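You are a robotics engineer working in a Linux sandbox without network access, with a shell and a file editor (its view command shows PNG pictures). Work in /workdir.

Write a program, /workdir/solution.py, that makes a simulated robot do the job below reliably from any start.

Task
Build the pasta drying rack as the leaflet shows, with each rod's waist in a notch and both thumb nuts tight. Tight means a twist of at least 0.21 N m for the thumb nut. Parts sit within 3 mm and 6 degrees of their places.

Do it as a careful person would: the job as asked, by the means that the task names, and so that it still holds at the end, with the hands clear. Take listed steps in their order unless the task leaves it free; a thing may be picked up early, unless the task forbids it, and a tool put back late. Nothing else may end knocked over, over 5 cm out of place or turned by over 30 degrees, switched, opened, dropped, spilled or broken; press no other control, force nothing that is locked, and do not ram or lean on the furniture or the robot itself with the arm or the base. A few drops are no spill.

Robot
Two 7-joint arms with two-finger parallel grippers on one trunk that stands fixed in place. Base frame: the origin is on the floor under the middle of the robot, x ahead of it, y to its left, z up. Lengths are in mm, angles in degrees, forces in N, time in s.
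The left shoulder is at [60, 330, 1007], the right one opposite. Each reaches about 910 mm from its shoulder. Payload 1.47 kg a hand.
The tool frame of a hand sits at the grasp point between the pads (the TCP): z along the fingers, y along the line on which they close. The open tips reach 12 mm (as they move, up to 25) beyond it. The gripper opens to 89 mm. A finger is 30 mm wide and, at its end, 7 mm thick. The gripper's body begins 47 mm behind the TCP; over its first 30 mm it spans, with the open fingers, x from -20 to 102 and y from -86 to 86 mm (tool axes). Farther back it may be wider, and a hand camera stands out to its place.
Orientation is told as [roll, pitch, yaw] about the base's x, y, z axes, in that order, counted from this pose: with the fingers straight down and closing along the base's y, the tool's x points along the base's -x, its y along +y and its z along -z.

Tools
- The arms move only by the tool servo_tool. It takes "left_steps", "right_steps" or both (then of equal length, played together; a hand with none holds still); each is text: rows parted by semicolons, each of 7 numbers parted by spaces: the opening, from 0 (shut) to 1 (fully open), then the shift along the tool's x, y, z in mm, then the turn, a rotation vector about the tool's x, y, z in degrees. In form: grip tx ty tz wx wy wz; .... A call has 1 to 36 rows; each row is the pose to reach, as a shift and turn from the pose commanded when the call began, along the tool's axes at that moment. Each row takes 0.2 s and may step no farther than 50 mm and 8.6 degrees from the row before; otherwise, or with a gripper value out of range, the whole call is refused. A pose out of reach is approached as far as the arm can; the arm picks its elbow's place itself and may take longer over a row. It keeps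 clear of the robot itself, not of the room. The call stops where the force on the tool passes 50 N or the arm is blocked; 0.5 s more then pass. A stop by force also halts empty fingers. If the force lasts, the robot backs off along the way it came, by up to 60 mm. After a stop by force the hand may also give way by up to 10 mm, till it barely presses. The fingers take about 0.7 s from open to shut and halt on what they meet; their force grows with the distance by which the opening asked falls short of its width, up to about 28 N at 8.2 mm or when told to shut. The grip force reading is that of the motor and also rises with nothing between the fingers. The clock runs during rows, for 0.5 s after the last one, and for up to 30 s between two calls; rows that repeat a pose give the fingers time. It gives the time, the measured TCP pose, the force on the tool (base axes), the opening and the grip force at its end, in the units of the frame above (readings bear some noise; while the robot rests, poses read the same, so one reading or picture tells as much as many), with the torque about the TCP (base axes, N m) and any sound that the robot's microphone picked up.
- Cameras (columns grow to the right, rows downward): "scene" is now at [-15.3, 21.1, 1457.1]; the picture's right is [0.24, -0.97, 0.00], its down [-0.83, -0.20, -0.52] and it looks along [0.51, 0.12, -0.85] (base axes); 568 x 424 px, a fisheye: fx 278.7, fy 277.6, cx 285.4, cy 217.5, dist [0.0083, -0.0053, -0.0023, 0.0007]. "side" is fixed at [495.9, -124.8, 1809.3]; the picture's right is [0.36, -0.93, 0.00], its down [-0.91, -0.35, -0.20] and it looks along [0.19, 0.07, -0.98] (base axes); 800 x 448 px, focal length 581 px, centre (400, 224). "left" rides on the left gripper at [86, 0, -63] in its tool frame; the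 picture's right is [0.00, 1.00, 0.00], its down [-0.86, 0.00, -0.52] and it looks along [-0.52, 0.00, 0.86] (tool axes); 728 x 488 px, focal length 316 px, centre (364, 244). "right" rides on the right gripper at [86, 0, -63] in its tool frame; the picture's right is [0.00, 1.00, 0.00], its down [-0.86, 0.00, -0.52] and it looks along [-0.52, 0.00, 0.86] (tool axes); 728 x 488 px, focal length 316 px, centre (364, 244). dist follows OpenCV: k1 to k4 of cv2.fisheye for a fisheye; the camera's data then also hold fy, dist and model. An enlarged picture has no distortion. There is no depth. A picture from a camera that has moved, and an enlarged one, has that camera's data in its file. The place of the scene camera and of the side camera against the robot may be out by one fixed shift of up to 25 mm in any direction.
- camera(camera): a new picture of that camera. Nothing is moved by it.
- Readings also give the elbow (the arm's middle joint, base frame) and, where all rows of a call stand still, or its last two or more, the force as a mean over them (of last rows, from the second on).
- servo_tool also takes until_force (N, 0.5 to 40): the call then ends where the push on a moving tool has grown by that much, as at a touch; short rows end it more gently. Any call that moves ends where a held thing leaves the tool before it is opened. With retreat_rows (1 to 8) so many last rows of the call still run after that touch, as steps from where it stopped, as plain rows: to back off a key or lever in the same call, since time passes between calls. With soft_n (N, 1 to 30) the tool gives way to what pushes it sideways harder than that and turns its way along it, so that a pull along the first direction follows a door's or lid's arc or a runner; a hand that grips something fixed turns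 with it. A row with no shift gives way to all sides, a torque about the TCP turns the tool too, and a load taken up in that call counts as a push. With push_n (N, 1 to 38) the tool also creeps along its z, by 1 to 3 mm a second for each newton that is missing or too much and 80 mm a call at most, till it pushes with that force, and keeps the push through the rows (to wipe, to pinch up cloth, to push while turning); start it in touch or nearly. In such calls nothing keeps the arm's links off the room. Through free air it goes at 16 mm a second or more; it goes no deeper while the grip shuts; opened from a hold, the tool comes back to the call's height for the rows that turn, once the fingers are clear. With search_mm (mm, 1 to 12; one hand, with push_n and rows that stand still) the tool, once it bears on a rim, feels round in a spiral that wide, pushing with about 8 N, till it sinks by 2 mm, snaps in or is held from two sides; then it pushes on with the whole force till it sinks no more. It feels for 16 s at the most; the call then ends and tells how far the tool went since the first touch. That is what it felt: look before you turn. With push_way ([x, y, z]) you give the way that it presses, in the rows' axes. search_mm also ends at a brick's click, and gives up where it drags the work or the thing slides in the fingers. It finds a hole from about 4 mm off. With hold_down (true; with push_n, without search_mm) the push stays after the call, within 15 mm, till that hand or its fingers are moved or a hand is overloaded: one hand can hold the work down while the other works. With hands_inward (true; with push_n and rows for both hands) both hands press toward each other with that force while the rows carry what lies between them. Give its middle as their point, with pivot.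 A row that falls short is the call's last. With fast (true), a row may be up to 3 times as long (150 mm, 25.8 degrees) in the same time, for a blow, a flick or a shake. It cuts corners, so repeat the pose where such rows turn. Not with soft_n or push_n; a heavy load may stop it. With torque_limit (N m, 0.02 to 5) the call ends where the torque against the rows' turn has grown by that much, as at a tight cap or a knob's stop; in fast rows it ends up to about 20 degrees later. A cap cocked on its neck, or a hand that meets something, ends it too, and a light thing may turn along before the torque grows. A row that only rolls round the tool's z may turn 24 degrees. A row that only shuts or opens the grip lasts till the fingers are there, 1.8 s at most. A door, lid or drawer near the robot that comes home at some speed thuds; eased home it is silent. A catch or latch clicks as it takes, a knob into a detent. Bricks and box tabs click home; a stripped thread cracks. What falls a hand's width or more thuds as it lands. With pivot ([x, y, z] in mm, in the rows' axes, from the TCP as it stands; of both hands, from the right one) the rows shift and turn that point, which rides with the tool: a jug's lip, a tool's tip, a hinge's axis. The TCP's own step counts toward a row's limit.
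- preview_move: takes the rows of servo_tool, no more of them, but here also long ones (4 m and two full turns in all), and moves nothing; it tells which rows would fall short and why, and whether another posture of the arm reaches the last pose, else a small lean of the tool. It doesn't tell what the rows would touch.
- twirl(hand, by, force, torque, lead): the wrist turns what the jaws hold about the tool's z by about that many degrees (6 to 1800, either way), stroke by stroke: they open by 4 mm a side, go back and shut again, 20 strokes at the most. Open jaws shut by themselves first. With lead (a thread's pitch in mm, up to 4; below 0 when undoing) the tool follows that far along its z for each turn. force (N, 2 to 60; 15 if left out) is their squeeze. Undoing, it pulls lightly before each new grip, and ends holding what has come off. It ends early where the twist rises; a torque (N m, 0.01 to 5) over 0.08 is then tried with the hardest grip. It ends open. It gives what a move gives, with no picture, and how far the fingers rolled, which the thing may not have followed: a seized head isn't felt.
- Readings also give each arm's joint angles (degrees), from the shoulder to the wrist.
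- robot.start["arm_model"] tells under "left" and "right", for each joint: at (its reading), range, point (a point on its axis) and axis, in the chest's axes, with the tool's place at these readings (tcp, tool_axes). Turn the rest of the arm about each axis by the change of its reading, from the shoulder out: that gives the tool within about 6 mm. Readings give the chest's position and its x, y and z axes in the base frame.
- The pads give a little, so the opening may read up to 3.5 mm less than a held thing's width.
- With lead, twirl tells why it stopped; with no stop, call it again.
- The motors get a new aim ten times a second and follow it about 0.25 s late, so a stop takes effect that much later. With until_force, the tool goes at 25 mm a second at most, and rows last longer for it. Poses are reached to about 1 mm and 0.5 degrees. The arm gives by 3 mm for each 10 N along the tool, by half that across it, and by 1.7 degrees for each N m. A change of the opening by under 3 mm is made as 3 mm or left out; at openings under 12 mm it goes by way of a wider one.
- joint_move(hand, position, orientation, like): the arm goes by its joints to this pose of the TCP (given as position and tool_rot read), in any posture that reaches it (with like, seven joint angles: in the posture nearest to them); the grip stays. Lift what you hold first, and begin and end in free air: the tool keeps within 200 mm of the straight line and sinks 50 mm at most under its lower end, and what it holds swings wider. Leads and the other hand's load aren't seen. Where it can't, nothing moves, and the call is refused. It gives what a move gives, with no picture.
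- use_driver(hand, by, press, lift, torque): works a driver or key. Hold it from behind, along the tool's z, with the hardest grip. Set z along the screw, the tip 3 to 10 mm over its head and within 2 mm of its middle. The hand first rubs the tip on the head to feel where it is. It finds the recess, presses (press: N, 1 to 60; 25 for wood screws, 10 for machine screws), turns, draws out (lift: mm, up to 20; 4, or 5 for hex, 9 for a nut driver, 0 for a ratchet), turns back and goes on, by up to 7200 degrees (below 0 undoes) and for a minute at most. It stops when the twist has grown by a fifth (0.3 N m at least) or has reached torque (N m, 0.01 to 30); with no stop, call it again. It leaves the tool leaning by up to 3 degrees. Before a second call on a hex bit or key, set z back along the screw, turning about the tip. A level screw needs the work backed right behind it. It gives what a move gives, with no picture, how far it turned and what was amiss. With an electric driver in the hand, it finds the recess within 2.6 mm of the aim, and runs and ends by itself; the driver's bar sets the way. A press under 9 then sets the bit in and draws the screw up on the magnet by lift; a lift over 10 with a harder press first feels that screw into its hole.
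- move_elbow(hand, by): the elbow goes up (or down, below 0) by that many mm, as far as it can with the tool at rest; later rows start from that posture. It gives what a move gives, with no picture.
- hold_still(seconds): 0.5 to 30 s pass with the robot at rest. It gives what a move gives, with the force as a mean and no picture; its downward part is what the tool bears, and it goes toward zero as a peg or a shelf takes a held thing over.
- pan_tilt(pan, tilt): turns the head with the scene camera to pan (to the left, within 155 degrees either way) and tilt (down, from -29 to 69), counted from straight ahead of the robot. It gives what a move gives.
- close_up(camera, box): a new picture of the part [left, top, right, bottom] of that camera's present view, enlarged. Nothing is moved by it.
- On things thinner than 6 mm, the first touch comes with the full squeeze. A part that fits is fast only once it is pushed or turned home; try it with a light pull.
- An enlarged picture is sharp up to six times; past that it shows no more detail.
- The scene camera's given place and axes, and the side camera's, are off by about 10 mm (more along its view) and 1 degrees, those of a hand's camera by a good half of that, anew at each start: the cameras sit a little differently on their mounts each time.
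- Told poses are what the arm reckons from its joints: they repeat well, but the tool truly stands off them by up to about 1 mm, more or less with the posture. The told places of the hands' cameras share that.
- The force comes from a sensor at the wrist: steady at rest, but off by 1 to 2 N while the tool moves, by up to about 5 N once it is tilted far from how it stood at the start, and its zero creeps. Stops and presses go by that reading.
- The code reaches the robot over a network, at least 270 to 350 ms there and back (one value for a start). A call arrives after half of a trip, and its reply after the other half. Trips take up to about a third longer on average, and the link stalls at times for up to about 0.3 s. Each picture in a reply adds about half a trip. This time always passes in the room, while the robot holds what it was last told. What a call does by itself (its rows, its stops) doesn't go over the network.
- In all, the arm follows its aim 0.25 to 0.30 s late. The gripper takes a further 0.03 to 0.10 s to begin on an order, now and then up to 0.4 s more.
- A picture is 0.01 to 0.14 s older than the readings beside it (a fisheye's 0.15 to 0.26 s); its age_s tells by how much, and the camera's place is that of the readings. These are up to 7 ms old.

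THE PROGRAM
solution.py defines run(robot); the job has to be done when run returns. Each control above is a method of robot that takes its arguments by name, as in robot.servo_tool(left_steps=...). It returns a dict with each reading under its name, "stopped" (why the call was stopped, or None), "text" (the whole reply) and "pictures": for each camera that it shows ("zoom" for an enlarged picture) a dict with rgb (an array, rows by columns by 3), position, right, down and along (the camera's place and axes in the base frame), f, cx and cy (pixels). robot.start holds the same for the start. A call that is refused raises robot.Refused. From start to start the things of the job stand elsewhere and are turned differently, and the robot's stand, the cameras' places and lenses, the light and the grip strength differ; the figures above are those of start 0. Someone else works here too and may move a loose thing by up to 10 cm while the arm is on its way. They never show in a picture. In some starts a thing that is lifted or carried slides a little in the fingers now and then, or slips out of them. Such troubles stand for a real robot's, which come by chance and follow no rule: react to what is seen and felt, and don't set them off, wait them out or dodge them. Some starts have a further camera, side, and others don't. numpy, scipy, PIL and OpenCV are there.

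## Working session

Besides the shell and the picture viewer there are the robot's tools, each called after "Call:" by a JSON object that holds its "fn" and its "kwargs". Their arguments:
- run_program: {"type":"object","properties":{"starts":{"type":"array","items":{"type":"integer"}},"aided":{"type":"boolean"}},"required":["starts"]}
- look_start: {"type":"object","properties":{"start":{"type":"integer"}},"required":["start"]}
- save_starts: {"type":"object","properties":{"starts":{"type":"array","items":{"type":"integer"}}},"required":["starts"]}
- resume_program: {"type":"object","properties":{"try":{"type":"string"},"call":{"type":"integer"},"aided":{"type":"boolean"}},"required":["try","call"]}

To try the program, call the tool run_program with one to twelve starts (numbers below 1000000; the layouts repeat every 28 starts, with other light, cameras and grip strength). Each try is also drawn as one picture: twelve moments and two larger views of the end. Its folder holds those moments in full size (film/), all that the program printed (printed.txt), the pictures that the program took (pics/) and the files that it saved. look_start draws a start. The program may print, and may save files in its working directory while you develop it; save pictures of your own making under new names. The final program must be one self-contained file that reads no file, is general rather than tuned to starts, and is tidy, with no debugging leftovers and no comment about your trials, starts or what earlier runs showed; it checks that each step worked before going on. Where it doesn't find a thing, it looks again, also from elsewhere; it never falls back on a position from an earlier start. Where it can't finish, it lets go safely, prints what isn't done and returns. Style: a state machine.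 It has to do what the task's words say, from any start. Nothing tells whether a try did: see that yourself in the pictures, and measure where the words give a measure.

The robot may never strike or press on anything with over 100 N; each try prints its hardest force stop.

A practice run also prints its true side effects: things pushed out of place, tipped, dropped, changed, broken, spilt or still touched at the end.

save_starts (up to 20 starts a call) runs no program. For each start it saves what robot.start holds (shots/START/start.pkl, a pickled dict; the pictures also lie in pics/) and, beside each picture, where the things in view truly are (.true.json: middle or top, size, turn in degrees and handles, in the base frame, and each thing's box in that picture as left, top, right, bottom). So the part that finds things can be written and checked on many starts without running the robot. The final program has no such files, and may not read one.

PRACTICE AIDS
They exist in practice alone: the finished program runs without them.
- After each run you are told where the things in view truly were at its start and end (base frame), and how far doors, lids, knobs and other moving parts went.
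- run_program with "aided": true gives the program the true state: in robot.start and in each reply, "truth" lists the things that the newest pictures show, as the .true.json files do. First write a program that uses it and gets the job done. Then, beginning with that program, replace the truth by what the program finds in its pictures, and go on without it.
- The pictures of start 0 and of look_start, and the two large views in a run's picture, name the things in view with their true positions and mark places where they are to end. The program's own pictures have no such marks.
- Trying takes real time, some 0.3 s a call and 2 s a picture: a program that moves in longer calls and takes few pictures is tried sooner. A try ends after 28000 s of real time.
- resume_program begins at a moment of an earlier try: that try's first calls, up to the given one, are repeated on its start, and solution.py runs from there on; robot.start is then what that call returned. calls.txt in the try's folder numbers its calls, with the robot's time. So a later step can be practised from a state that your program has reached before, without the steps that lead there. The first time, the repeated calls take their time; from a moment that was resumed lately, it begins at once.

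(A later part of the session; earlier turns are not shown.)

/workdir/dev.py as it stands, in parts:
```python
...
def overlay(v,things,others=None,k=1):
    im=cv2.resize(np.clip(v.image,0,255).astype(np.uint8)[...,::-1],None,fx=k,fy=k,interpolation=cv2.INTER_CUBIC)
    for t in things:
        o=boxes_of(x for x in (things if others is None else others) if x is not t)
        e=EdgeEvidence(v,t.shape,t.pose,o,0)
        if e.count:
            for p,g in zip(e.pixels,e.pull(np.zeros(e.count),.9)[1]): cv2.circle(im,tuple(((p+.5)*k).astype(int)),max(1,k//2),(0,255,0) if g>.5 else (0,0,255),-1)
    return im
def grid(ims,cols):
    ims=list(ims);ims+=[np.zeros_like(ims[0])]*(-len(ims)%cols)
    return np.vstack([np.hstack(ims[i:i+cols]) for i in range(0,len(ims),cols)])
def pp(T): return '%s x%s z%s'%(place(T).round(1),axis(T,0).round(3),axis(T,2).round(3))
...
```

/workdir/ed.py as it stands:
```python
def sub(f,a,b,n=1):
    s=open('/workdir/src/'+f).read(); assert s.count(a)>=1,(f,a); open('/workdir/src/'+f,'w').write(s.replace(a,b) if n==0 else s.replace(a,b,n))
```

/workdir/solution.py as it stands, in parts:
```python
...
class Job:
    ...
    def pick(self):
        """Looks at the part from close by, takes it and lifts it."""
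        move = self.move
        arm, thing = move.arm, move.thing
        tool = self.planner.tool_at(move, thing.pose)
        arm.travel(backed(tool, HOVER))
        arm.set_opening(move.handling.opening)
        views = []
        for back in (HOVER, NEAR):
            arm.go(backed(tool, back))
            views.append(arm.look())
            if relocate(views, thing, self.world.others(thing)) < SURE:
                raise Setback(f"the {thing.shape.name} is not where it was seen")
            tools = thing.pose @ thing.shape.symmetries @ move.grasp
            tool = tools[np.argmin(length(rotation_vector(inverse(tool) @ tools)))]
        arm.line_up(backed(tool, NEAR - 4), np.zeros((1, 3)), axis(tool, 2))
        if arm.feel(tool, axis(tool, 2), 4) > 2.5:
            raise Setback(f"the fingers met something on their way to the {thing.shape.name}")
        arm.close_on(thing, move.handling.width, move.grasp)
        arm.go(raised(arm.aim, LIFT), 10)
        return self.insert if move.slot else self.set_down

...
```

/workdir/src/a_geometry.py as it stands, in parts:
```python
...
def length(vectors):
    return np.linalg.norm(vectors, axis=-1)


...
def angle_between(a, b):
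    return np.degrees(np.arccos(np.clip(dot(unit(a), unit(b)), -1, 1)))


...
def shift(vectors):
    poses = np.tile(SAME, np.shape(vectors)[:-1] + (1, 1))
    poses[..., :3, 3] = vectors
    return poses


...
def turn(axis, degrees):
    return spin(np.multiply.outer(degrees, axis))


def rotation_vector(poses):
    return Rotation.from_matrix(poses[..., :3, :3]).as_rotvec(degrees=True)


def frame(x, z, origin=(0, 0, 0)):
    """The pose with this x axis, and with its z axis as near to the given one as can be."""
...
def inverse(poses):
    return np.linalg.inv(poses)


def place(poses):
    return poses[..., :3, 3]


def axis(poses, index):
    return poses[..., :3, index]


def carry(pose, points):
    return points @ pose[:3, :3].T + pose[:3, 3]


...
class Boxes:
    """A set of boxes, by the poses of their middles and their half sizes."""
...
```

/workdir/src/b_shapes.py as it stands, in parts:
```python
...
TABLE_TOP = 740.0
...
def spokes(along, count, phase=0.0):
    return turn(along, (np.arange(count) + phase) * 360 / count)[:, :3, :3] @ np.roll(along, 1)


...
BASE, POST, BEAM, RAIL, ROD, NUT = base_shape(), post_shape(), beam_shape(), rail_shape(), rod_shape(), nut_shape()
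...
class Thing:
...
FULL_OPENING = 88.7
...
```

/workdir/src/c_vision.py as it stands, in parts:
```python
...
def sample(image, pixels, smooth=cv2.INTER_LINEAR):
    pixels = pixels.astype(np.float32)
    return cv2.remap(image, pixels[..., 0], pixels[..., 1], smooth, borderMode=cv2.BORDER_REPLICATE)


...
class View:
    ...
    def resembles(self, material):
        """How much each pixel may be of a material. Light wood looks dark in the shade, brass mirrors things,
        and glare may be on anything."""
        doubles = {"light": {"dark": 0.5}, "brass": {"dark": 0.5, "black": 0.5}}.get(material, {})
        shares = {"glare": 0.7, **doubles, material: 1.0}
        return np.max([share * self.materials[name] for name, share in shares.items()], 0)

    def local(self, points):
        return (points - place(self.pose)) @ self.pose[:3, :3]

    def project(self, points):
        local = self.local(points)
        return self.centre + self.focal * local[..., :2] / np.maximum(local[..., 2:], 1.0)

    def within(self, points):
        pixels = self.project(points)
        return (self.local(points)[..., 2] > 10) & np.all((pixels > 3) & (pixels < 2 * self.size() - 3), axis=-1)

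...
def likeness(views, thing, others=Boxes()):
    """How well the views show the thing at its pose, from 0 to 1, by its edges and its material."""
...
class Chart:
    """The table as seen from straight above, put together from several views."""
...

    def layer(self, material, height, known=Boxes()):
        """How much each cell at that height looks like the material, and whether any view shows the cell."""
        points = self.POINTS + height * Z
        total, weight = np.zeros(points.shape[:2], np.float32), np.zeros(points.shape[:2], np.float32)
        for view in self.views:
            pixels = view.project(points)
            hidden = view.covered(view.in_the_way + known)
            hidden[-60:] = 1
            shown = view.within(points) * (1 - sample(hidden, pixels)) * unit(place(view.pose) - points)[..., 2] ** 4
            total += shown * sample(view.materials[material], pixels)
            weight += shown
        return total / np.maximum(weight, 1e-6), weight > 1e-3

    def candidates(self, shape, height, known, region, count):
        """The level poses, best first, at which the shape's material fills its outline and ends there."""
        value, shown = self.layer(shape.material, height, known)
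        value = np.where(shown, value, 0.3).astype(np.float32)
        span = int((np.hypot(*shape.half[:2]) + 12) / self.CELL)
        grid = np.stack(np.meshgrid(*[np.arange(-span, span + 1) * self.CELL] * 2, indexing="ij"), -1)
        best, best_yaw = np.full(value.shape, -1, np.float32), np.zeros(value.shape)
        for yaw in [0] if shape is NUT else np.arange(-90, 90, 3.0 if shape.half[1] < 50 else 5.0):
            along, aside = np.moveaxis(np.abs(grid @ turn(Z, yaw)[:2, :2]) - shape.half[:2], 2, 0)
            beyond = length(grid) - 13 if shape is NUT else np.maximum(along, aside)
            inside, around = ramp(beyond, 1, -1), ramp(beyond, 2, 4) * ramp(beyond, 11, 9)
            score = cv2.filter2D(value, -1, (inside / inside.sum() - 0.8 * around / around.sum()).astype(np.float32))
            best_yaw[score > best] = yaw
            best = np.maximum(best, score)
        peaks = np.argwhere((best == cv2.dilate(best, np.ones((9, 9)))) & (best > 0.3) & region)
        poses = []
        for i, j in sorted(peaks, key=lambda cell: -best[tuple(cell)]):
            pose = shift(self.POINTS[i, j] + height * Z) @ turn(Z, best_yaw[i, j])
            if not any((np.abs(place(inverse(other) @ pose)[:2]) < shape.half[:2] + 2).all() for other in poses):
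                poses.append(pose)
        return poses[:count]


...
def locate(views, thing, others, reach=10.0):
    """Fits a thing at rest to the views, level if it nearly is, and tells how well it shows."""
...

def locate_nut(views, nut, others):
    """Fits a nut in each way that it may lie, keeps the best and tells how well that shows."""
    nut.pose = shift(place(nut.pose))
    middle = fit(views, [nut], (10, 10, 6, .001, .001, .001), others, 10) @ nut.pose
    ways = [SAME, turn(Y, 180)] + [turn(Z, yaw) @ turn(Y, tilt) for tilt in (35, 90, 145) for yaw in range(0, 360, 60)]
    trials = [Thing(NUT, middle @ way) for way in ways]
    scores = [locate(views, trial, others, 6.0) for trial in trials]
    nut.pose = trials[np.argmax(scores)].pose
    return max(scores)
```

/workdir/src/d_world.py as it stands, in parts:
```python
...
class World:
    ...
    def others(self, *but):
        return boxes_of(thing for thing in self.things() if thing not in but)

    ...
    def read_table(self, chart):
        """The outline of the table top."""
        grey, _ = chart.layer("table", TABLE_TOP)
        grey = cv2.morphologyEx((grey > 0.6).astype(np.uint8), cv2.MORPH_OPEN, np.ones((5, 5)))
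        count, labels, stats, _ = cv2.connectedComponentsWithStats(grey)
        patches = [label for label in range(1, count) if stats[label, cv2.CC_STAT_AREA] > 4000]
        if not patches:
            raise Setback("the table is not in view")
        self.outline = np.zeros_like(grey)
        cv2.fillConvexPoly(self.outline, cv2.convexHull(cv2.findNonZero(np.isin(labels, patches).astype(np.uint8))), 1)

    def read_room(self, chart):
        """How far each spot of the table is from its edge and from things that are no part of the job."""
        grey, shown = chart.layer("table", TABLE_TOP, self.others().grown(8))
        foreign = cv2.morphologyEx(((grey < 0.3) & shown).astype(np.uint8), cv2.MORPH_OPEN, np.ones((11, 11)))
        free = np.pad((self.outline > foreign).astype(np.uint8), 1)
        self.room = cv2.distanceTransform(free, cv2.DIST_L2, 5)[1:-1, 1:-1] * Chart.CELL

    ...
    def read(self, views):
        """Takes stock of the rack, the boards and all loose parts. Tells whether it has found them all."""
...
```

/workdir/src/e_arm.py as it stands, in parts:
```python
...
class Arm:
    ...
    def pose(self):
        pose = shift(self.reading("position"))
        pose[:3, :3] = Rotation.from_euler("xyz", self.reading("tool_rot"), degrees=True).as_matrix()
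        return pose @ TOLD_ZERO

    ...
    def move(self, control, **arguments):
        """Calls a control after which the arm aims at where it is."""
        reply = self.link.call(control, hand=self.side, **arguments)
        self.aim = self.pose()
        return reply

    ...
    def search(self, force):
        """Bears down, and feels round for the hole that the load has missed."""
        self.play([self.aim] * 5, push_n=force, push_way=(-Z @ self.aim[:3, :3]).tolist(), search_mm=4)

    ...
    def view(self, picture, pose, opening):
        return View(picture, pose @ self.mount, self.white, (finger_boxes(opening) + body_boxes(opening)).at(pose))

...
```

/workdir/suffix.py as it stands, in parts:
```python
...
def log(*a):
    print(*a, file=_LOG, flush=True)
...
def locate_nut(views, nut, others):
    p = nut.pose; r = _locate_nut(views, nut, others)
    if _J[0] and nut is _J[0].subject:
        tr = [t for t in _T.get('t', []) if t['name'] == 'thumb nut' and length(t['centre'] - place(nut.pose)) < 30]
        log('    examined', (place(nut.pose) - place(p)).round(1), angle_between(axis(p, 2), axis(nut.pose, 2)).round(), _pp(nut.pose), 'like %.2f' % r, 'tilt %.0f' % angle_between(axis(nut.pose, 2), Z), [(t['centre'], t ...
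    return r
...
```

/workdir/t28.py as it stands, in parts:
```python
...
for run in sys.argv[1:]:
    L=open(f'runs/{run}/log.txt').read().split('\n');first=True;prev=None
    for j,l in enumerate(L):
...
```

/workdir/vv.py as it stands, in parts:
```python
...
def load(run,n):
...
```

```bash
cd /workdir && for s in 0 27 11 16; do echo "--- $s"; grep -E "examined|SETB|== pick|hold ch|picture|   nut" runs/022_start$s/log.txt | awk '/picture/{p=p" "$1;next}{print substr($0,1,170), p; p=""}' | sed -E 's/ +/ /g' | head -12; done
```

```text
--- 0
 nut [ 696. -494.2 754.1] x[-0. 0. 1.] z[ 0.056 -0.998 0. ] like 0.78 #6 #10 #14 #20 #24
 nut [ 884.2 -741.5 768.1] x[0.051 0.782 0.621] z[-0.04 -0.62 0.784] like 0.60 
 examined [ 0.4 -0.8 -0.2] 136.0 [ 696.4 -495. 753.9] x[ 0.227 -0.62 0.751] z[-0.258 0.706 0.66 ] like 0.61 tilt 49 [([696.0, -493.0, 753.0], 90)] #30 #34
 examined [-4.4 3.4 1.1] 52.0 [ 879.8 -738.2 769.2] x[-0.106 0.147 0.983] z[ 0.575 -0.798 0.182] like 0.11 tilt 80 [] #38 #42
!! SETBACK the nut does not lie where it should 
 nut [ 696.3 -492.2 755.8] x[-0. 0. 1.] z[-0.181 0.983 -0. ] like 0.73 #46 #50 #54 #60 #64
 nut [793.1 486.6 772.6] x[-0.011 -0.462 0.887] z[-0.021 -0.887 -0.462] like 0.67 
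 examined [ 0.3 -0.8 -5.8] 63.0 [ 696.6 -493. 750.1] x[0.259 0.816 0.516] z[ 0.156 0.492 -0.856] like 0.60 tilt 149 [([696.0, -493.0, 753.0], 90)] #70 #74
 examined [ -6.1 11.5 -10.8] 160.0 [787. 498.1 761.7] x[ 0.048 -0.212 0.976] z[-0.215 0.952 0.217] like 0.16 tilt 77 [] #80 #84
!! SETBACK the nut does not lie where it should 
 nut [ 696.1 -494.2 754.3] x[0. 0. 1.] z[-0.184 -0.983 0. ] like 0.77 #88 #92 #98 #102 #106
 nut [789.1 495.7 766.3] x[ 0.008 -0.513 0.858] z[-0.014 0.858 0.513] like 0.63 
--- 27
 nut [596.5 491.8 773.5] x[ 0.027 -0.528 0.849] z[-0.043 0.848 0.529] like 0.65 #6 #10 #14 #20 #24
 nut [788.1 491.7 775.6] x[-0.004 -0.522 0.853] z[0.007 0.853 0.522] like 0.61 
 examined [-3.7 9. -5.6] 32.0 [592.7 500.7 767.9] x[ 0. -0. 1.] z[-0.128 0.992 0. ] like 0.17 tilt 90 [] #28 #32
!! SETBACK the nut does not lie where it should 
 nut [516.4 218.4 755.5] x[-0.141 -0.001 0.99 ] z[-0.99 -0.006 -0.141] like 0.56 #36 #40 #46 #50 #54
 nut [ 889. -750.7 760.5] x[0.069 0.801 0.595] z[-0.051 -0.593 0.804] like 0.55 
 examined [ -0.1 0.6 -11.2] 172.0 [516.3 218.9 744.3] x[ 0. -0. 1.] z[ 1. -0.008 -0. ] like 0.42 tilt 90 [] #60 #64
!! SETBACK the nut does not lie where it should 
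 nut [596.2 498. 759.3] x[-0.048 -0.722 0.69 ] z[-0.046 -0.689 -0.723] like 0.57 #68 #72 #79 #83 #87
 nut [794.7 501.6 754. ] x[ 0.109 -0.716 0.69 ] z[ 0.104 -0.682 -0.724] like 0.56 
 examined [2.4 6.7 9.8] 47.0 [598.6 504.6 769.1] x[ 0. -0. 1.] z[ 0.047 -0.999 -0. ] like 0.32 tilt 90 [] #93 #97
!! SETBACK the nut does not lie where it should 
--- 11
 nut [ 741.5 -694.8 751.1] x[1. 0. 0.] z[-0. 0. 1.] like 0.95 #6 #10 #14 #20 #24
 nut [ 589.7 -631.6 752.7] x[0.129 0.9 0.416] z[-0.059 -0.412 0.909] like 0.90 
 examined [ 0. -0.3 -1. ] 0.0 [ 741.5 -695.1 750.2] x[ 1. -0. -0.] z[0. 0. 1.] like 0.89 tilt 0 [([742.0, -695.0, 748.0], 0)] #30 #34
 examined [-0.1 -0.1 -0.3] 2.0 [ 589.6 -631.8 752.4] x[0.059 0.914 0.402] z[-0.026 -0.401 0.916] like 0.87 tilt 24 [([590.0, -631.0, 750.0], 26)] #38 #42
== pick call 42 real 136 right nut -> [ 600. -600. 762.] x[1. 0. 0.] z[0. 0. 1.] g97 
 hold change [-10.2 0.1 0. ] [-0. 0. -0.] like 0.63 0.16 0.53 #48 #51 #59
 hold change [-0. 0. 0.] [0. 0. 0.] like 0.56 0.53 0.53 #64
 examined [-0.1 0.1 -0.8] 0.0 [ 599.9 -599.5 762.3] x[ 1. -0. -0.] z[0. 0. 1.] like 0.80 tilt 0 [([600.0, -599.0, 760.0], 0)] #72 #76
--- 16
 nut [ 777.5 -634.2 750.3] x[1. 0. 0.] z[-0. 0. 1.] like 0.92 #6 #10 #14 #20 #24
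 nut [ 651.6 -634.9 753.7] x[0.125 0.899 0.42 ] z[-0.058 -0.415 0.908] like 0.87 
 examined [0.2 1. 0.1] 0.0 [ 777.6 -633.3 750.4] x[1. 0. 0.] z[-0. 0. 1.] like 0.83 tilt 0 [([778.0, -633.0, 748.0], 0)] #30 #34
 examined [ 0.2 0.4 -0.3] 2.0 [ 651.7 -634.6 753.3] x[0.062 0.905 0.422] z[-0.029 -0.421 0.907] like 0.87 tilt 25 [([652.0, -633.0, 751.0], 27)] #38 #42
== pick call 42 real 128 right nut -> [ 640. -660. 750.] x[1. 0. 0.] z[0. 0. 1.] g97 
 hold change [-10.3 -0.1 -0.6] [ 0. -0. 0.] like 0.65 0.15 0.55 #48 #51 #62
 hold change [-0. 0. 0.] [ 0. 0. -0.] like 0.59 0.51 0.51 #67
 examined [ 0.3 0.2 -1.1] 0.0 [ 640.3 -660.3 749.9] x[ 1. 0. -0.] z[ 0. -0. 1.] like 0.90 tilt 0 [([640.0, -660.0, 748.0], 0)] #75 #79
```

```bash
cd /workdir && cat > t29.py <<'EOF'
from vv import *
def survey(run,ns):
    vs=[load(run,n) for n in ns];last=load(run,ns[-1]+4) if glob.glob(f'runs/{run}/v%04d.pkl'%(ns[-1]+4)) else load(run,ns[-1]+6)
    A={a.side:a for a in (last[2],last[2].other)}
    out=[]
    for v,W,a,d in vs:
        a.mount,a.white=A[a.side].mount,A[a.side].white
        pic=dict(d['pic'],rgb=cv2.imdecode(d['pic']['rgb'],1)[...,::-1].copy());out.append(a.view(pic,a.pose(),FULL_OPENING))
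    return out,last[1]
if __name__=='__main__':
    ims=[]
    for run in ('022_start27','022_start0'):
        views,W=survey(run,(6,10,14,20,24));ch=Chart(views)
        val,sh=ch.layer('brass',758)
        ims.append(cv2.resize(cv2.cvtColor((val[::-1,::-1]*255).astype(np.uint8),8),(1456,511)))
        ims.append(np.hstack([np.clip(v.image,0,255).astype(np.uint8)[...,::-1] for v in views[:2]])[:330])
    cv2.imwrite('v/o.png',np.vstack(ims))
EOF
python3 t29.py
```

```text
(no output)
```

View /workdir/v/o.png

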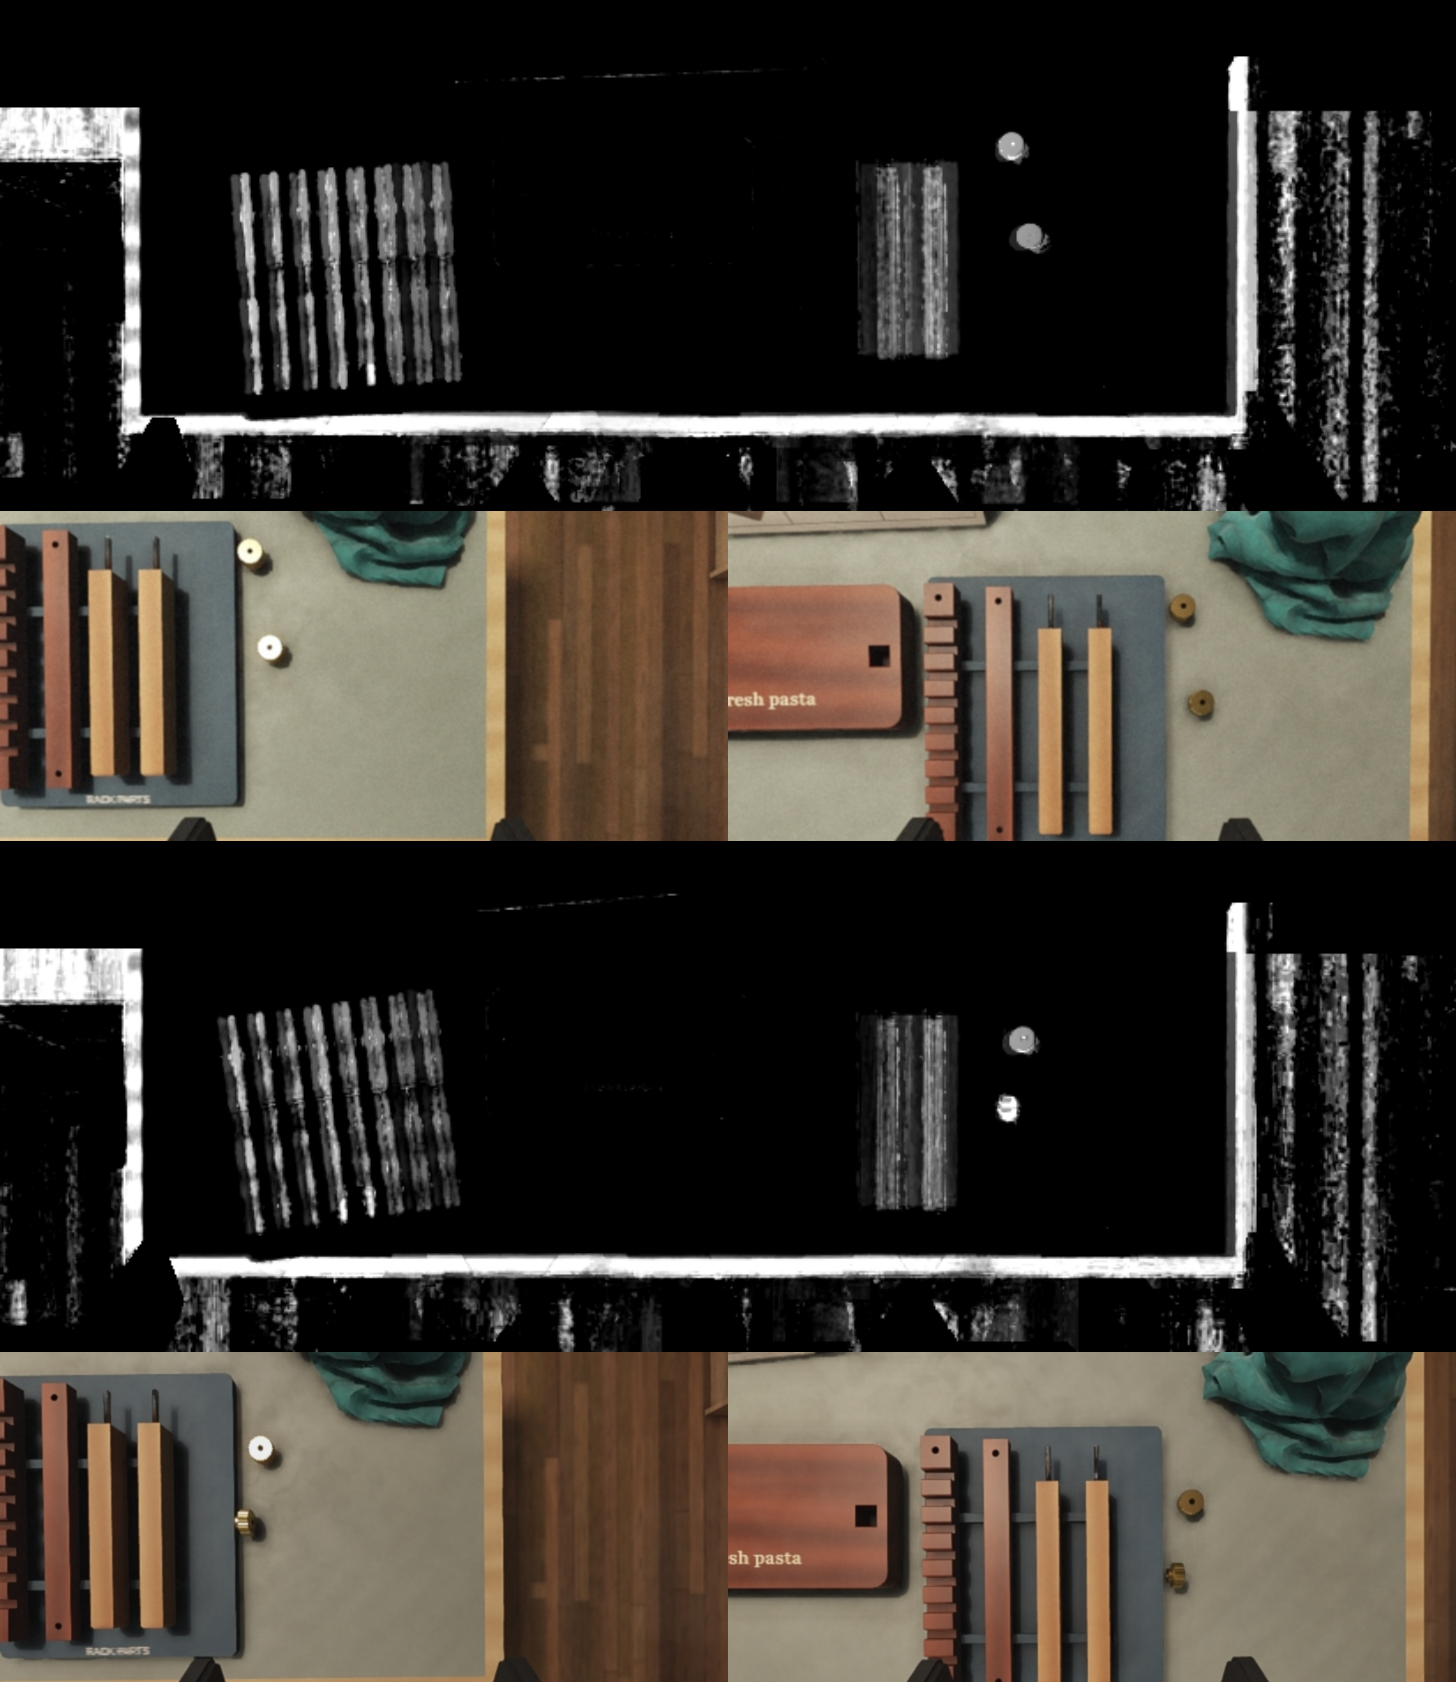

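```bash
cd /workdir && python3 - <<'EOF'
from ed import sub
sub('c_vision.py','''            total += shown * sample(view.materials[material], pixels)
''','''            total += shown * sample(np.max([view.materials[name] for name in materials], 0), pixels)
''')
sub('c_vision.py','''    def layer(self, material, height, known=Boxes()):
        """How much each cell at that height looks like the material, and whether any view shows the cell."""''','''    def layer(self, materials, height, known=Boxes()):
        """How much each cell at that height looks like one of the materials, and whether any view shows the cell."""''')
sub('c_vision.py','''        value, shown = self.layer(shape.material, height, known)
        value = np.where(shown, value, 0.3).astype(np.float32)
''','''        value, shown = self.layer([shape.material, "glare"], height, known)
        if shape is NUT:    # the table's wooden edge has the same colour, but runs on
            value -= np.maximum(*(cv2.morphologyEx(value, cv2.MORPH_OPEN, np.ones(line)) for line in ((1, 35), (35, 1))))
        value = np.where(shown, value, 0.3).astype(np.float32)
''')
sub('d_world.py','chart.layer("table", TABLE_TOP)','chart.layer(["table"], TABLE_TOP)')
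sub('d_world.py','chart.layer("table", TABLE_TOP, self','chart.layer(["table"], TABLE_TOP, self')
EOF
cat > t30.py <<'EOF'
from vv import *
def crop(v,t,k=3,R=48):
    g=v.image;v.image=np.clip(g*1.3,0,255);c=v.project(place(t.pose)).astype(int);im=overlay(v,[t],[],k);v.image=g
    im=cv2.copyMakeBorder(im,R*k,R*k,R*k,R*k,0);return im[c[1]*k:(c[1]+2*R)*k,c[0]*k:(c[0]+2*R)*k]
if __name__=='__main__':
    ims=[]
    for run,ns,p in (('022_start0',(30,34),(696,-493,753)),('022_start0',(70,74),(696,-493,753))):
        L=[load(run,n) for n in ns];views=[l[0] for l in L];W=L[0][1];nut=min((t for t in W.loose if t.shape is NUT),key=lambda t:length(place(t.pose)-p))
        for s in (1,-1):
            t=Thing(NUT,frame(Z,s*Y,np.add(p,(0,2*s,0))));l=locate(views,t,W.others(nut),6);print(pp(t.pose),round(l,2));ims+=[crop(v,t) for v in views]
        t=Thing(NUT,nut.pose);l=locate_nut(views,t,W.others(nut));print('best',pp(t.pose),round(l,2));ims+=[crop(v,t) for v in views]
    cv2.imwrite('v/o.png',grid(ims,6))
EOF
python3 t30.py
```

```text
[ 696.5 -490.1  745.3] x[0. 0. 1.] z[ 0.037  0.999 -0.   ] 0.55
[ 696.2 -495.   755.4] x[0. 0. 1.] z[-0.025 -1.     0.   ] 0.82
best [ 696.4 -495.1  754.2] x[ 0.223 -0.621  0.751] z[-0.254  0.707  0.66 ] 0.63
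[ 697.7 -491.   749.2] x[0. 0. 1.] z[ 0.154  0.988 -0.   ] 0.52
[ 696.4 -494.6  754.6] x[0. 0. 1.] z[-0.019 -1.     0.   ] 0.82
best [ 696.7 -493.5  749.6] x[-0.797 -0.575  0.184] z[-0.149 -0.108 -0.983] 0.61
```

View /workdir/v/o.png

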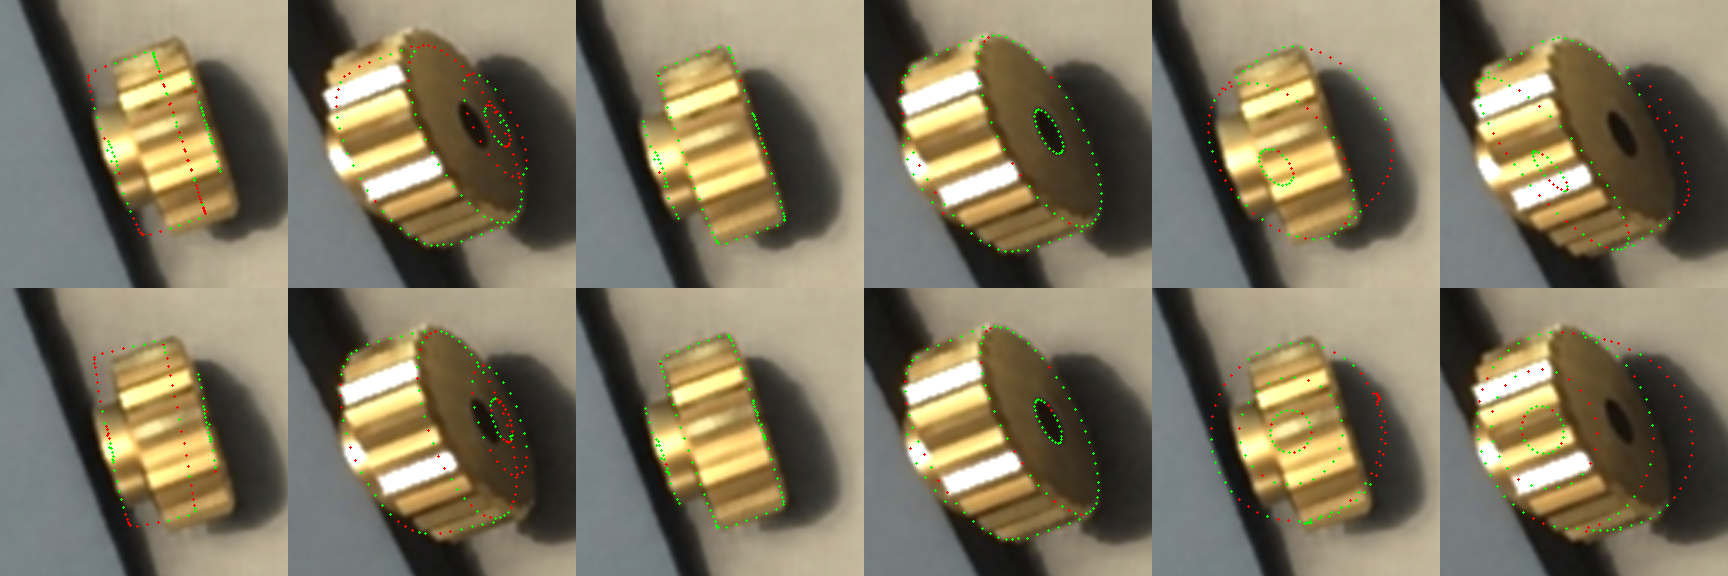

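```bash
cd /workdir && python3 - <<'EOF'
s=open('src/c_vision.py').read()
i=s.index('def locate_nut(')
s=s[:i]+'''def brass_cover(view, spots, turns):
    """How much of a nut's rims would lie on brass in a view, for each spot and each turn of the nut."""
    rims = NUT.edges[NUT.edges[:, 12] == 0][:120:2, :3]
    middle = spots.mean(0)
    shapes = view.project(middle + rims @ turns[:, :3, :3].transpose(0, 2, 1)) - view.project(middle)
    pixels = view.project(spots)[:, None] + shapes.reshape(-1, 2)
    return sample(view.resembles("brass"), pixels).reshape(len(spots), len(turns), -1).mean(2)


def locate_nut(views, nut, others):
    """Fits a nut in the ways of lying that best suit its outline, keeps the best and tells how well that shows."""
    spot = place(nut.pose)
    views = [view for view in views if view.within(spot)] or views
    turns = np.concatenate([turn(Y, [0, 180])] + [turn(Z, np.arange(0, 360, 20)) @ turn(Y, tilt)
                                                  for tilt in np.arange(1, 8) * 22.5])
    for reach in (15, 4.5):
        spots = spot + np.array(list(product(np.linspace(-reach, reach, 7), repeat=3)))
        cover = sum(brass_cover(view, spots, turns) for view in views)
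        spot = spots[np.argmax(cover.max(1))]
    trials = [Thing(NUT, shift(spots[np.argmax(cover[:, way])]) @ turns[way])
              for way in {0, 1, *np.argsort(-cover.max(0))[:8]}]
    scores = [locate(views, trial, others, 4.0) for trial in trials]
    nut.pose = trials[np.argmax(scores)].pose
    return max(scores)
'''
open('src/c_vision.py','w').write(s)
EOF
cat > t31.py <<'EOF'
from vv import *
import re
from t29 import survey
def rep(t,truth):
    tr=[x for x in truth if x['name']=='thumb nut' and length(x['centre']-place(t.pose))<30]
    if not tr: return 'NO TRUE NUT at %s'%place(t.pose).round()
    return 'e%s tilt %.0f/%s'%((place(t.pose@shift(-2*Z))-tr[0]['centre']).round(),angle_between(axis(t.pose,2),Z),tr[0]['tilt'])
for run in sys.argv[1:]:
    L=open(f'runs/{run}/log.txt').read().split('\n');pics=[];out=[]
    for j,l in enumerate(L):
        m=re.search(r'#(\d+) picture',l)
        if m: pics.append(int(m.group(1)))
        if 'examined' in l and '[]' not in l:
            V=[load(run,n) for n in pics[-2:]];W=V[0][1]
            c=np.array(eval(re.search(r'\[\((\[.*?\])',l).group(1)))
            nut=min((t for t in W.loose if t.shape is NUT),key=lambda t:length(place(t.pose)-c))
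            t0=time.time();r=locate_nut([v[0] for v in V],nut,W.others(nut));out.append('%d %s %.2f'%(pics[-1],rep(nut,V[1][3]['truth']),r))
    views,W=survey(run,pics[:5]);W2=World();t0=time.time();W2.read(views)
    truth=sum((load(run,n)[3]['truth'] for n in pics[:5]),[])
    print(run,'survey %.0fs'%(time.time()-t0),[rep(t,truth)+' %.2f'%likeness(views,t,W2.others(t)) for t in W2.loose if t.shape is NUT]);print('   ',' | '.join(out))
EOF
python3 t31.py 022_start0 022_start10 022_start26 022_start11 022_start16 022_start27 | sed 's/  */ /g'
```

```text
022_start0 survey 15s ['e[-0. 0. 1.] tilt 0/0 0.80', 'e[ 0. -2. 2.] tilt 90/90 0.74']
 34 e[0. 0. 2.] tilt 90/90 0.82 | 74 e[-1. -2. 2.] tilt 111/90 0.61 | 114 e[-0. 0. 2.] tilt 90/90 0.80 | 155 e[ 1. -2. -0.] tilt 40/90 0.66
022_start10 survey 16s ['e[0. 1. 2.] tilt 27/25 0.88', 'NO TRUE NUT at [ 557. -803. 776.] 0.67']
 34 e[-0. 0. 1.] tilt 23/25 0.86 | 42 e[-5. -1. -1.] tilt 111/90 0.53 | 93 e[ 0. -1. 2.] tilt 180/180 0.87 | 101 e[-5. -1. -2.] tilt 110/90 0.53 | 166 e[ 1. -0. 1.] tilt 180/180 0.88 | 174 e[-10. -2. -1.] tilt 90/90 0.40
022_start26 survey 15s ['e[ 0. -0. -1.] tilt 0/0 0.92', 'e[ 1. -0. -0.] tilt 180/180 0.87']
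 34 e[-0. -0. 0.] tilt 0/0 0.72 | 42 e[-0. -0. 0.] tilt 180/180 0.83 | 107 e[-0. 0. -1.] tilt 0/0 0.71 | 115 e[ 0. -1. 0.] tilt 90/90 0.80
022_start11 survey 12s ['e[-1. 0. 1.] tilt 0/0 0.94', 'e[-1. -1. -3.] tilt 14/26 0.83']
 34 e[-1. -0. 0.] tilt 0/0 0.88 | 42 e[-0. 0. 1.] tilt 25/26 0.85 | 76 e[ 0. -1. 1.] tilt 0/0 0.80
022_start16 survey 14s ['e[-0. -1. 0.] tilt 0/0 0.91', 'e[-0. -1. 1.] tilt 25/27 0.87']
 34 e[-0. -0. 1.] tilt 0/0 0.80 | 42 e[-0. -1. 0.] tilt 25/27 0.86 | 79 e[ 0. -0. -0.] tilt 0/0 0.88
022_start27 survey 14s ['e[ 1. -1. 1.] tilt 0/0 0.90', 'e[ 1. -0. 1.] tilt 0/0 0.89']
 
```

```bash
cd /workdir && for s in 10 26; do echo "--- $s"; grep -E "examined|SETB|== pick|hold ch|picture|relocate|slipped|held thing" runs/022_start$s/log.txt | awk '/picture/{p=p" "$1;next}{print substr($0,1,165), p; p=""}' | sed -E 's/ +/ /g' | head -32; done
```

```text
--- 10
 examined [-0.2 -0.4 -0.3] 2.0 [ 831.1 -532.6 753.8] x[-0.183 0.901 0.394] z[ 0.078 -0.386 0.919] like 0.87 tilt 23 [([831.0, -532.0, 751.0], 25)] #6 #10 #14 #20 #24 #30 #34
 examined [-0.4 -0.3 0.6] 0.0 [ 536.2 -468.9 753.9] x[-0. -0. 1.] z[-0.996 -0.095 -0. ] like 0.78 tilt 90 [([538.0, -468.0, 753.0], 90)] #38 #42
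== pick call 42 real 138 right nut -> [ 640. -600. 750.] x[1. 0. 0.] z[0. 0. 1.] g117 
 relocate nut [-0.5 -0.5 0.3] [ 830.6 -533.1 754.1] x[-0.167 0.904 0.394] z[ 0.072 -0.387 0.919] like 0.87 #48
 relocate nut [ 0.1 -0.1 0.3] [ 830.7 -533.2 754.4] x[-0.159 0.905 0.394] z[ 0.068 -0.388 0.919] like 0.90 #51
 #58 servo r n11 [723.6, -576.9, 834.4] [-15.4, 42.0, -177.6] F [-0.3, -0.2, 0.9] w 0.0 j [-32 42 6 89 60 34 -84] t108 stopped in row 5 (right hand): the hel 
!! SETBACK the nut slipped out of the fingers 
 examined [-0.3 0. 1.4] 0.0 [ 768.1 -586.9 748.1] x[ 1. -0. 0.] z[ 0. 0. -1.] like 0.87 tilt 180 [([768.0, -586.0, 748.0], 180)] #65 #69 #73 #79 #83 #89 #93
 examined [-0.3 -0.7 0.7] 1.0 [ 536.1 -469.1 754.3] x[-0. -0. 1.] z[-0.996 -0.086 -0. ] like 0.79 tilt 90 [([538.0, -468.0, 753.0], 90)] #97 #101
== pick call 101 real 267 right nut -> [ 560. -640. 754.8] x[-0. -0.174 -0.985] z[ 0. 0.985 -0.174] g29 
 relocate nut [-1.6 -0.7 0.6] [ 766.5 -587.5 748.8] x[ 1. -0. 0.001] z[ 0.001 0.001 -1. ] like 0.85 #107
 relocate nut [ 0. -0. 0.3] [ 766.5 -587.5 749. ] x[ 1. -0. 0.001] z[ 0.001 0.002 -1. ] like 0.85 #110
 hold change [0. 0. 0.] [ 0. -0. 0.] like 0.06 0.12 0.22 #121
!! SETBACK the nut does not show in the fingers as it should 
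 hold change [0. 0. 0.] [ 0. -0. 0.] like 0.11 0.18 0.24 #126
!! SETBACK the nut does not show in the fingers as it should 
 examined [-0.4 -0.3 0.4] 0.0 [ 674.6 -592.4 747.4] x[ 1. 0. -0.] z[-0. 0. -1.] like 0.89 tilt 180 [([674.0, -592.0, 748.0], 180)] #138 #142 #146 #152 #156 #162 #166
 examined [-0.2 -0.3 1.5] 1.0 [ 536.3 -469. 754.8] x[-0. -0. 1.] z[-0.996 -0.09 -0. ] like 0.82 tilt 90 [([538.0, -468.0, 753.0], 90)] #170 #174
== pick call 174 real 465 right nut -> [ 560. -660. 754.8] x[-0. -0.174 -0.985] z[ 0. 0.985 -0.174] g29 
 relocate nut [-1.1 -0.9 0.8] [ 673.5 -593.3 748.2] x[ 1. -0. 0.001] z[ 0.001 0.001 -1. ] like 0.88 #180
 relocate nut [-0. -0. 0.4] [ 673.5 -593.3 748.6] x[ 1. -0. 0.002] z[ 0.002 0.002 -1. ] like 0.87 #183
 #189 servo r n19 [652.4, -609.1, 859.4] [-15.3, 57.7, -153.9] F [0.0, -0.1, 0.5] w 0.0 j [ -45 43 4 87 65 66 -114] t364 stopped in row 4 (right hand): 
!! SETBACK the nut slipped out of the fingers 
--- 26
 examined [-0.5 0.3 1.1] 0.0 [ 569.8 -700. 750. ] x[ 1. 0. -0.] z[ 0. -0. 1.] like 0.74 tilt 0 [([570.0, -700.0, 748.0], 0)] #6 #10 #14 #20 #24 #30 #34
 examined [-1.3 -0.3 0.4] 0.0 [ 789.7 -734.3 746.4] x[ 1. -0. 0.] z[ 0. 0. -1.] like 0.84 tilt 180 [([790.0, -734.0, 748.0], 180)] #38 #42
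== pick call 42 real 151 right nut -> [ 720. -680. 766.8] x[ 0. 0.174 -0.985] z[-0. -0.985 -0.174] g29 
 relocate nut [-0.4 0.3 0.4] [ 789.3 -734.1 746.8] x[ 1. -0. 0.001] z[ 0.001 0.001 -1. ] like 0.91 #48
 relocate nut [-0.3 -0.2 0.5] [ 789. -734.3 747.3] x[ 1. -0. 0.002] z[ 0.002 0.002 -1. ] like 0.90 #51
 hold change [0. 0. 0.] [ 0. -0. 0.] like 0.00 0.04 0.13 #61
!! SETBACK the nut does not show in the fingers as it should 
 hold change [0. 0. 0.] [ 0. -0. 0.] like 0.00 0.05 0.19 #65
!! SETBACK the nut does not show in the fingers as it should 
 examined [-1.1 0.5 -1.8] 0.0 [ 569.6 -699.9 749.1] x[ 1. -0. 0.] z[-0. -0. 1.] like 0.74 tilt 0 [([570.0, -700.0, 748.0], 0)] #78 #82 #86 #93 #97 #103 #107
 examined [-1.1 0.8 -2.8] 9.0 [644.8 -89.6 750.4] x[ 0. -0. 1.] z[ 0.111 -0.994 -0. ] like 0.67 tilt 90 [([645.0, -88.0, 753.0], 90)] #111 #115
== pick call 115 real 355 left nut -> [640. 260. 754.] x[ 0. 0. -1.] z[0. 1. 0.] g140 
 relocate nut [1.5 0.5 0.5] [646.3 -89.1 750.9] x[-0. 0.002 1. ] z[ 0.022 -1. 0.002] like 0.87 #124
 relocate nut [-0.3 -0.1 0.5] [646. -89.2 751.4] x[-0. 0.002 1. ] z[ 0.003 -1. 0.002] like 0.85 #127
 hold change [0. 0. 0.] [ 0. -0. 0.] like 0.00 0.06 0.14 #136
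!! SETBACK the nut does not show in the fingers as it should 
 hold change [0. 0. 0.] [ 0. -0. 0.] like 0.00 0.06 0.14 #138
!! SETBACK the nut does not show in the fingers as it should 
```

```bash
cd /workdir && python3 - <<'EOF'
from ed import sub
sub('g_job.py','''            tools = thing.pose @ thing.shape.symmetries @ move.grasp
            tool = tools[np.argmin(length(rotation_vector(inverse(tool) @ tools)))]
''','''            alike = thing.pose @ thing.shape.symmetries
            thing.pose = alike[np.argmin(length(rotation_vector(inverse(tool) @ alike @ move.grasp)))]
            tool = thing.pose @ move.grasp
''')
s=open('src/c_vision.py').read()
i=s.index('def brass_cover(')
s=s[:i]+'''def brass_cover(view, spots, turns):
    """How well a nut's silhouette would cover the brass in a view and nothing else, for each turn and each spot."""
    middle, circle = spots.mean(0), spokes(Z, 16)
    pieces = [np.vstack([radius * circle + z * Z for z in ends]) for radius, ends in ((14, (-5.5, 5.5)), (8, (-10, 0)))]
    scale = view.local(middle)[2] / view.focal      # to about one cell a millimetre
    cells = np.stack(np.meshgrid(*[np.arange(-50, 51)] * 2), -1)
    brass = sample(view.resembles("brass"), view.project(middle) + cells / scale) - 0.45
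    covers = []
    for turned in turns:
        mask = np.zeros((49, 49), np.float32)
        for piece in pieces:
            outline = (view.project(middle + carry(turned, piece)) - view.project(middle)) * scale + 24
            cv2.fillConvexPoly(mask, cv2.convexHull((16 * outline).astype(np.int32)), 1.0, shift=4)
        cover = cv2.filter2D(brass, -1, mask)
        covers.append(sample(cover, (view.project(spots) - view.project(middle))[None] * scale + 50)[0])
    return np.array(covers)


def locate_nut(views, nut, others):
    """Fits a nut in the ways of lying that best suit its silhouette, keeps the best and tells how well that shows."""
    views = [view for view in views if view.within(place(nut.pose))] or views
    spots = place(nut.pose) + np.array(list(product(np.arange(-15, 15.1, 1.5), repeat=3)))
    turns = np.concatenate([turn(Y, [0, 180])] + [turn(Z, np.arange(0, 360, 20)) @ turn(Y, tilt)
                                                  for tilt in np.arange(1, 8) * 22.5])
    cover = sum(brass_cover(view, spots, turns) for view in views)
    trials = [Thing(NUT, shift(spots[np.argmax(cover[way])]) @ turns[way])
              for way in {0, 1, *np.argsort(-cover.max(1))[:10]}]
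    scores = [locate(views, trial, others, 3.0) for trial in trials]
    nut.pose = trials[np.argmax(scores)].pose
    return max(scores)
'''
open('src/c_vision.py','w').write(s)
EOF
python3 t31.py 022_start0 022_start10 022_start26 022_start11 022_start16 | sed 's/  */ /g'
```

```text
022_start0 survey 17s ['e[-0. 0. 1.] tilt 0/0 0.80', 'e[0. 1. 1.] tilt 90/90 0.80']
 34 e[0. 1. 2.] tilt 140/90 0.67 | 74 e[1. 1. 2.] tilt 140/90 0.67 | 114 e[ 1. -1. -1.] tilt 40/90 0.64 | 155 e[-0. 0. 2.] tilt 90/90 0.82
022_start10 survey 15s ['e[0. 1. 2.] tilt 26/25 0.88', 'e[-1. -1. -3.] tilt 41/90 0.79']
 34 e[0. 0. 1.] tilt 24/25 0.87 | 42 e[-17. -3. 8.] tilt 20/90 0.31 | 93 e[ 0. -1. 2.] tilt 180/180 0.87 | 101 e[-19. -4. 8.] tilt 45/90 0.31 | 166 e[ 1. -0. 1.] tilt 180/180 0.88 | 174 e[-4. -2. 2.] tilt 138/90 0.54
022_start26 survey 15s ['e[ 0. -0. -1.] tilt 0/0 0.92', 'e[ 1. -0. -0.] tilt 180/180 0.87']
 34 e[-0. 0. -0.] tilt 0/0 0.72 | 42 e[-0. -0. 0.] tilt 180/180 0.83 | 107 e[-0. 0. -1.] tilt 0/0 0.72 | 115 e[ 0. -1. 0.] tilt 90/90 0.80
022_start11 survey 13s ['e[-1. 0. 1.] tilt 0/0 0.94', 'e[-0. 0. 1.] tilt 25/26 0.89']
 34 e[-1. -0. 0.] tilt 0/0 0.88 | 42 e[-0. 0. 1.] tilt 25/26 0.85 | 76 e[ 0. -1. 1.] tilt 0/0 0.80
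022_start16 survey 14s ['e[-1. -1. 0.] tilt 0/0 0.91', 'e[-0. -1. 2.] tilt 29/27 0.88']
 34 e[-0. -0. 0.] tilt 0/0 0.82 | 42 e[ 0. -2. -5.] tilt 10/27 0.75 | 79 e[ 0. -0. -0.] tilt 0/0 0.88
```

```bash
cd /workdir && cat > t32.py <<'EOF'
from vv import *
from t30 import crop
ims=[];ms=[]
for run,ns,p in (('022_start0',(30,34),(696,-493,753)),('022_start10',(38,42),(538,-468,753)),('022_start16',(38,42),(652,-633,753))):
    L=[load(run,n) for n in ns];views=[l[0] for l in L];W=L[0][1];nut=min((t for t in W.loose if t.shape is NUT),key=lambda t:length(place(t.pose)-p))
    t=Thing(NUT,nut.pose);l=locate_nut(views,t,W.others(nut));print('best',pp(t.pose),round(l,2))
    ims+=[crop(v,t,2,64) for v in views]
    for v in views:
        v.image=np.dstack([v.materials['brass'],v.resembles('brass'),v.resembles('brass')])*190;ms.append(crop(v,t,2,64))
cv2.imwrite('v/o.png',grid(ims+ms,6))
EOF
python3 t32.py
```

```text
best [ 696.4 -493.3  753.8] x[ 0.129 -0.75   0.648] z[ 0.11  -0.639 -0.761] 0.67
best [ 520.6 -472.   762.7] x[0.536 0.774 0.337] z[-0.192 -0.277  0.942] 0.31
best [ 652.  -635.3  748.2] x[0.197 0.966 0.166] z[-0.033 -0.162  0.986] 0.75
```

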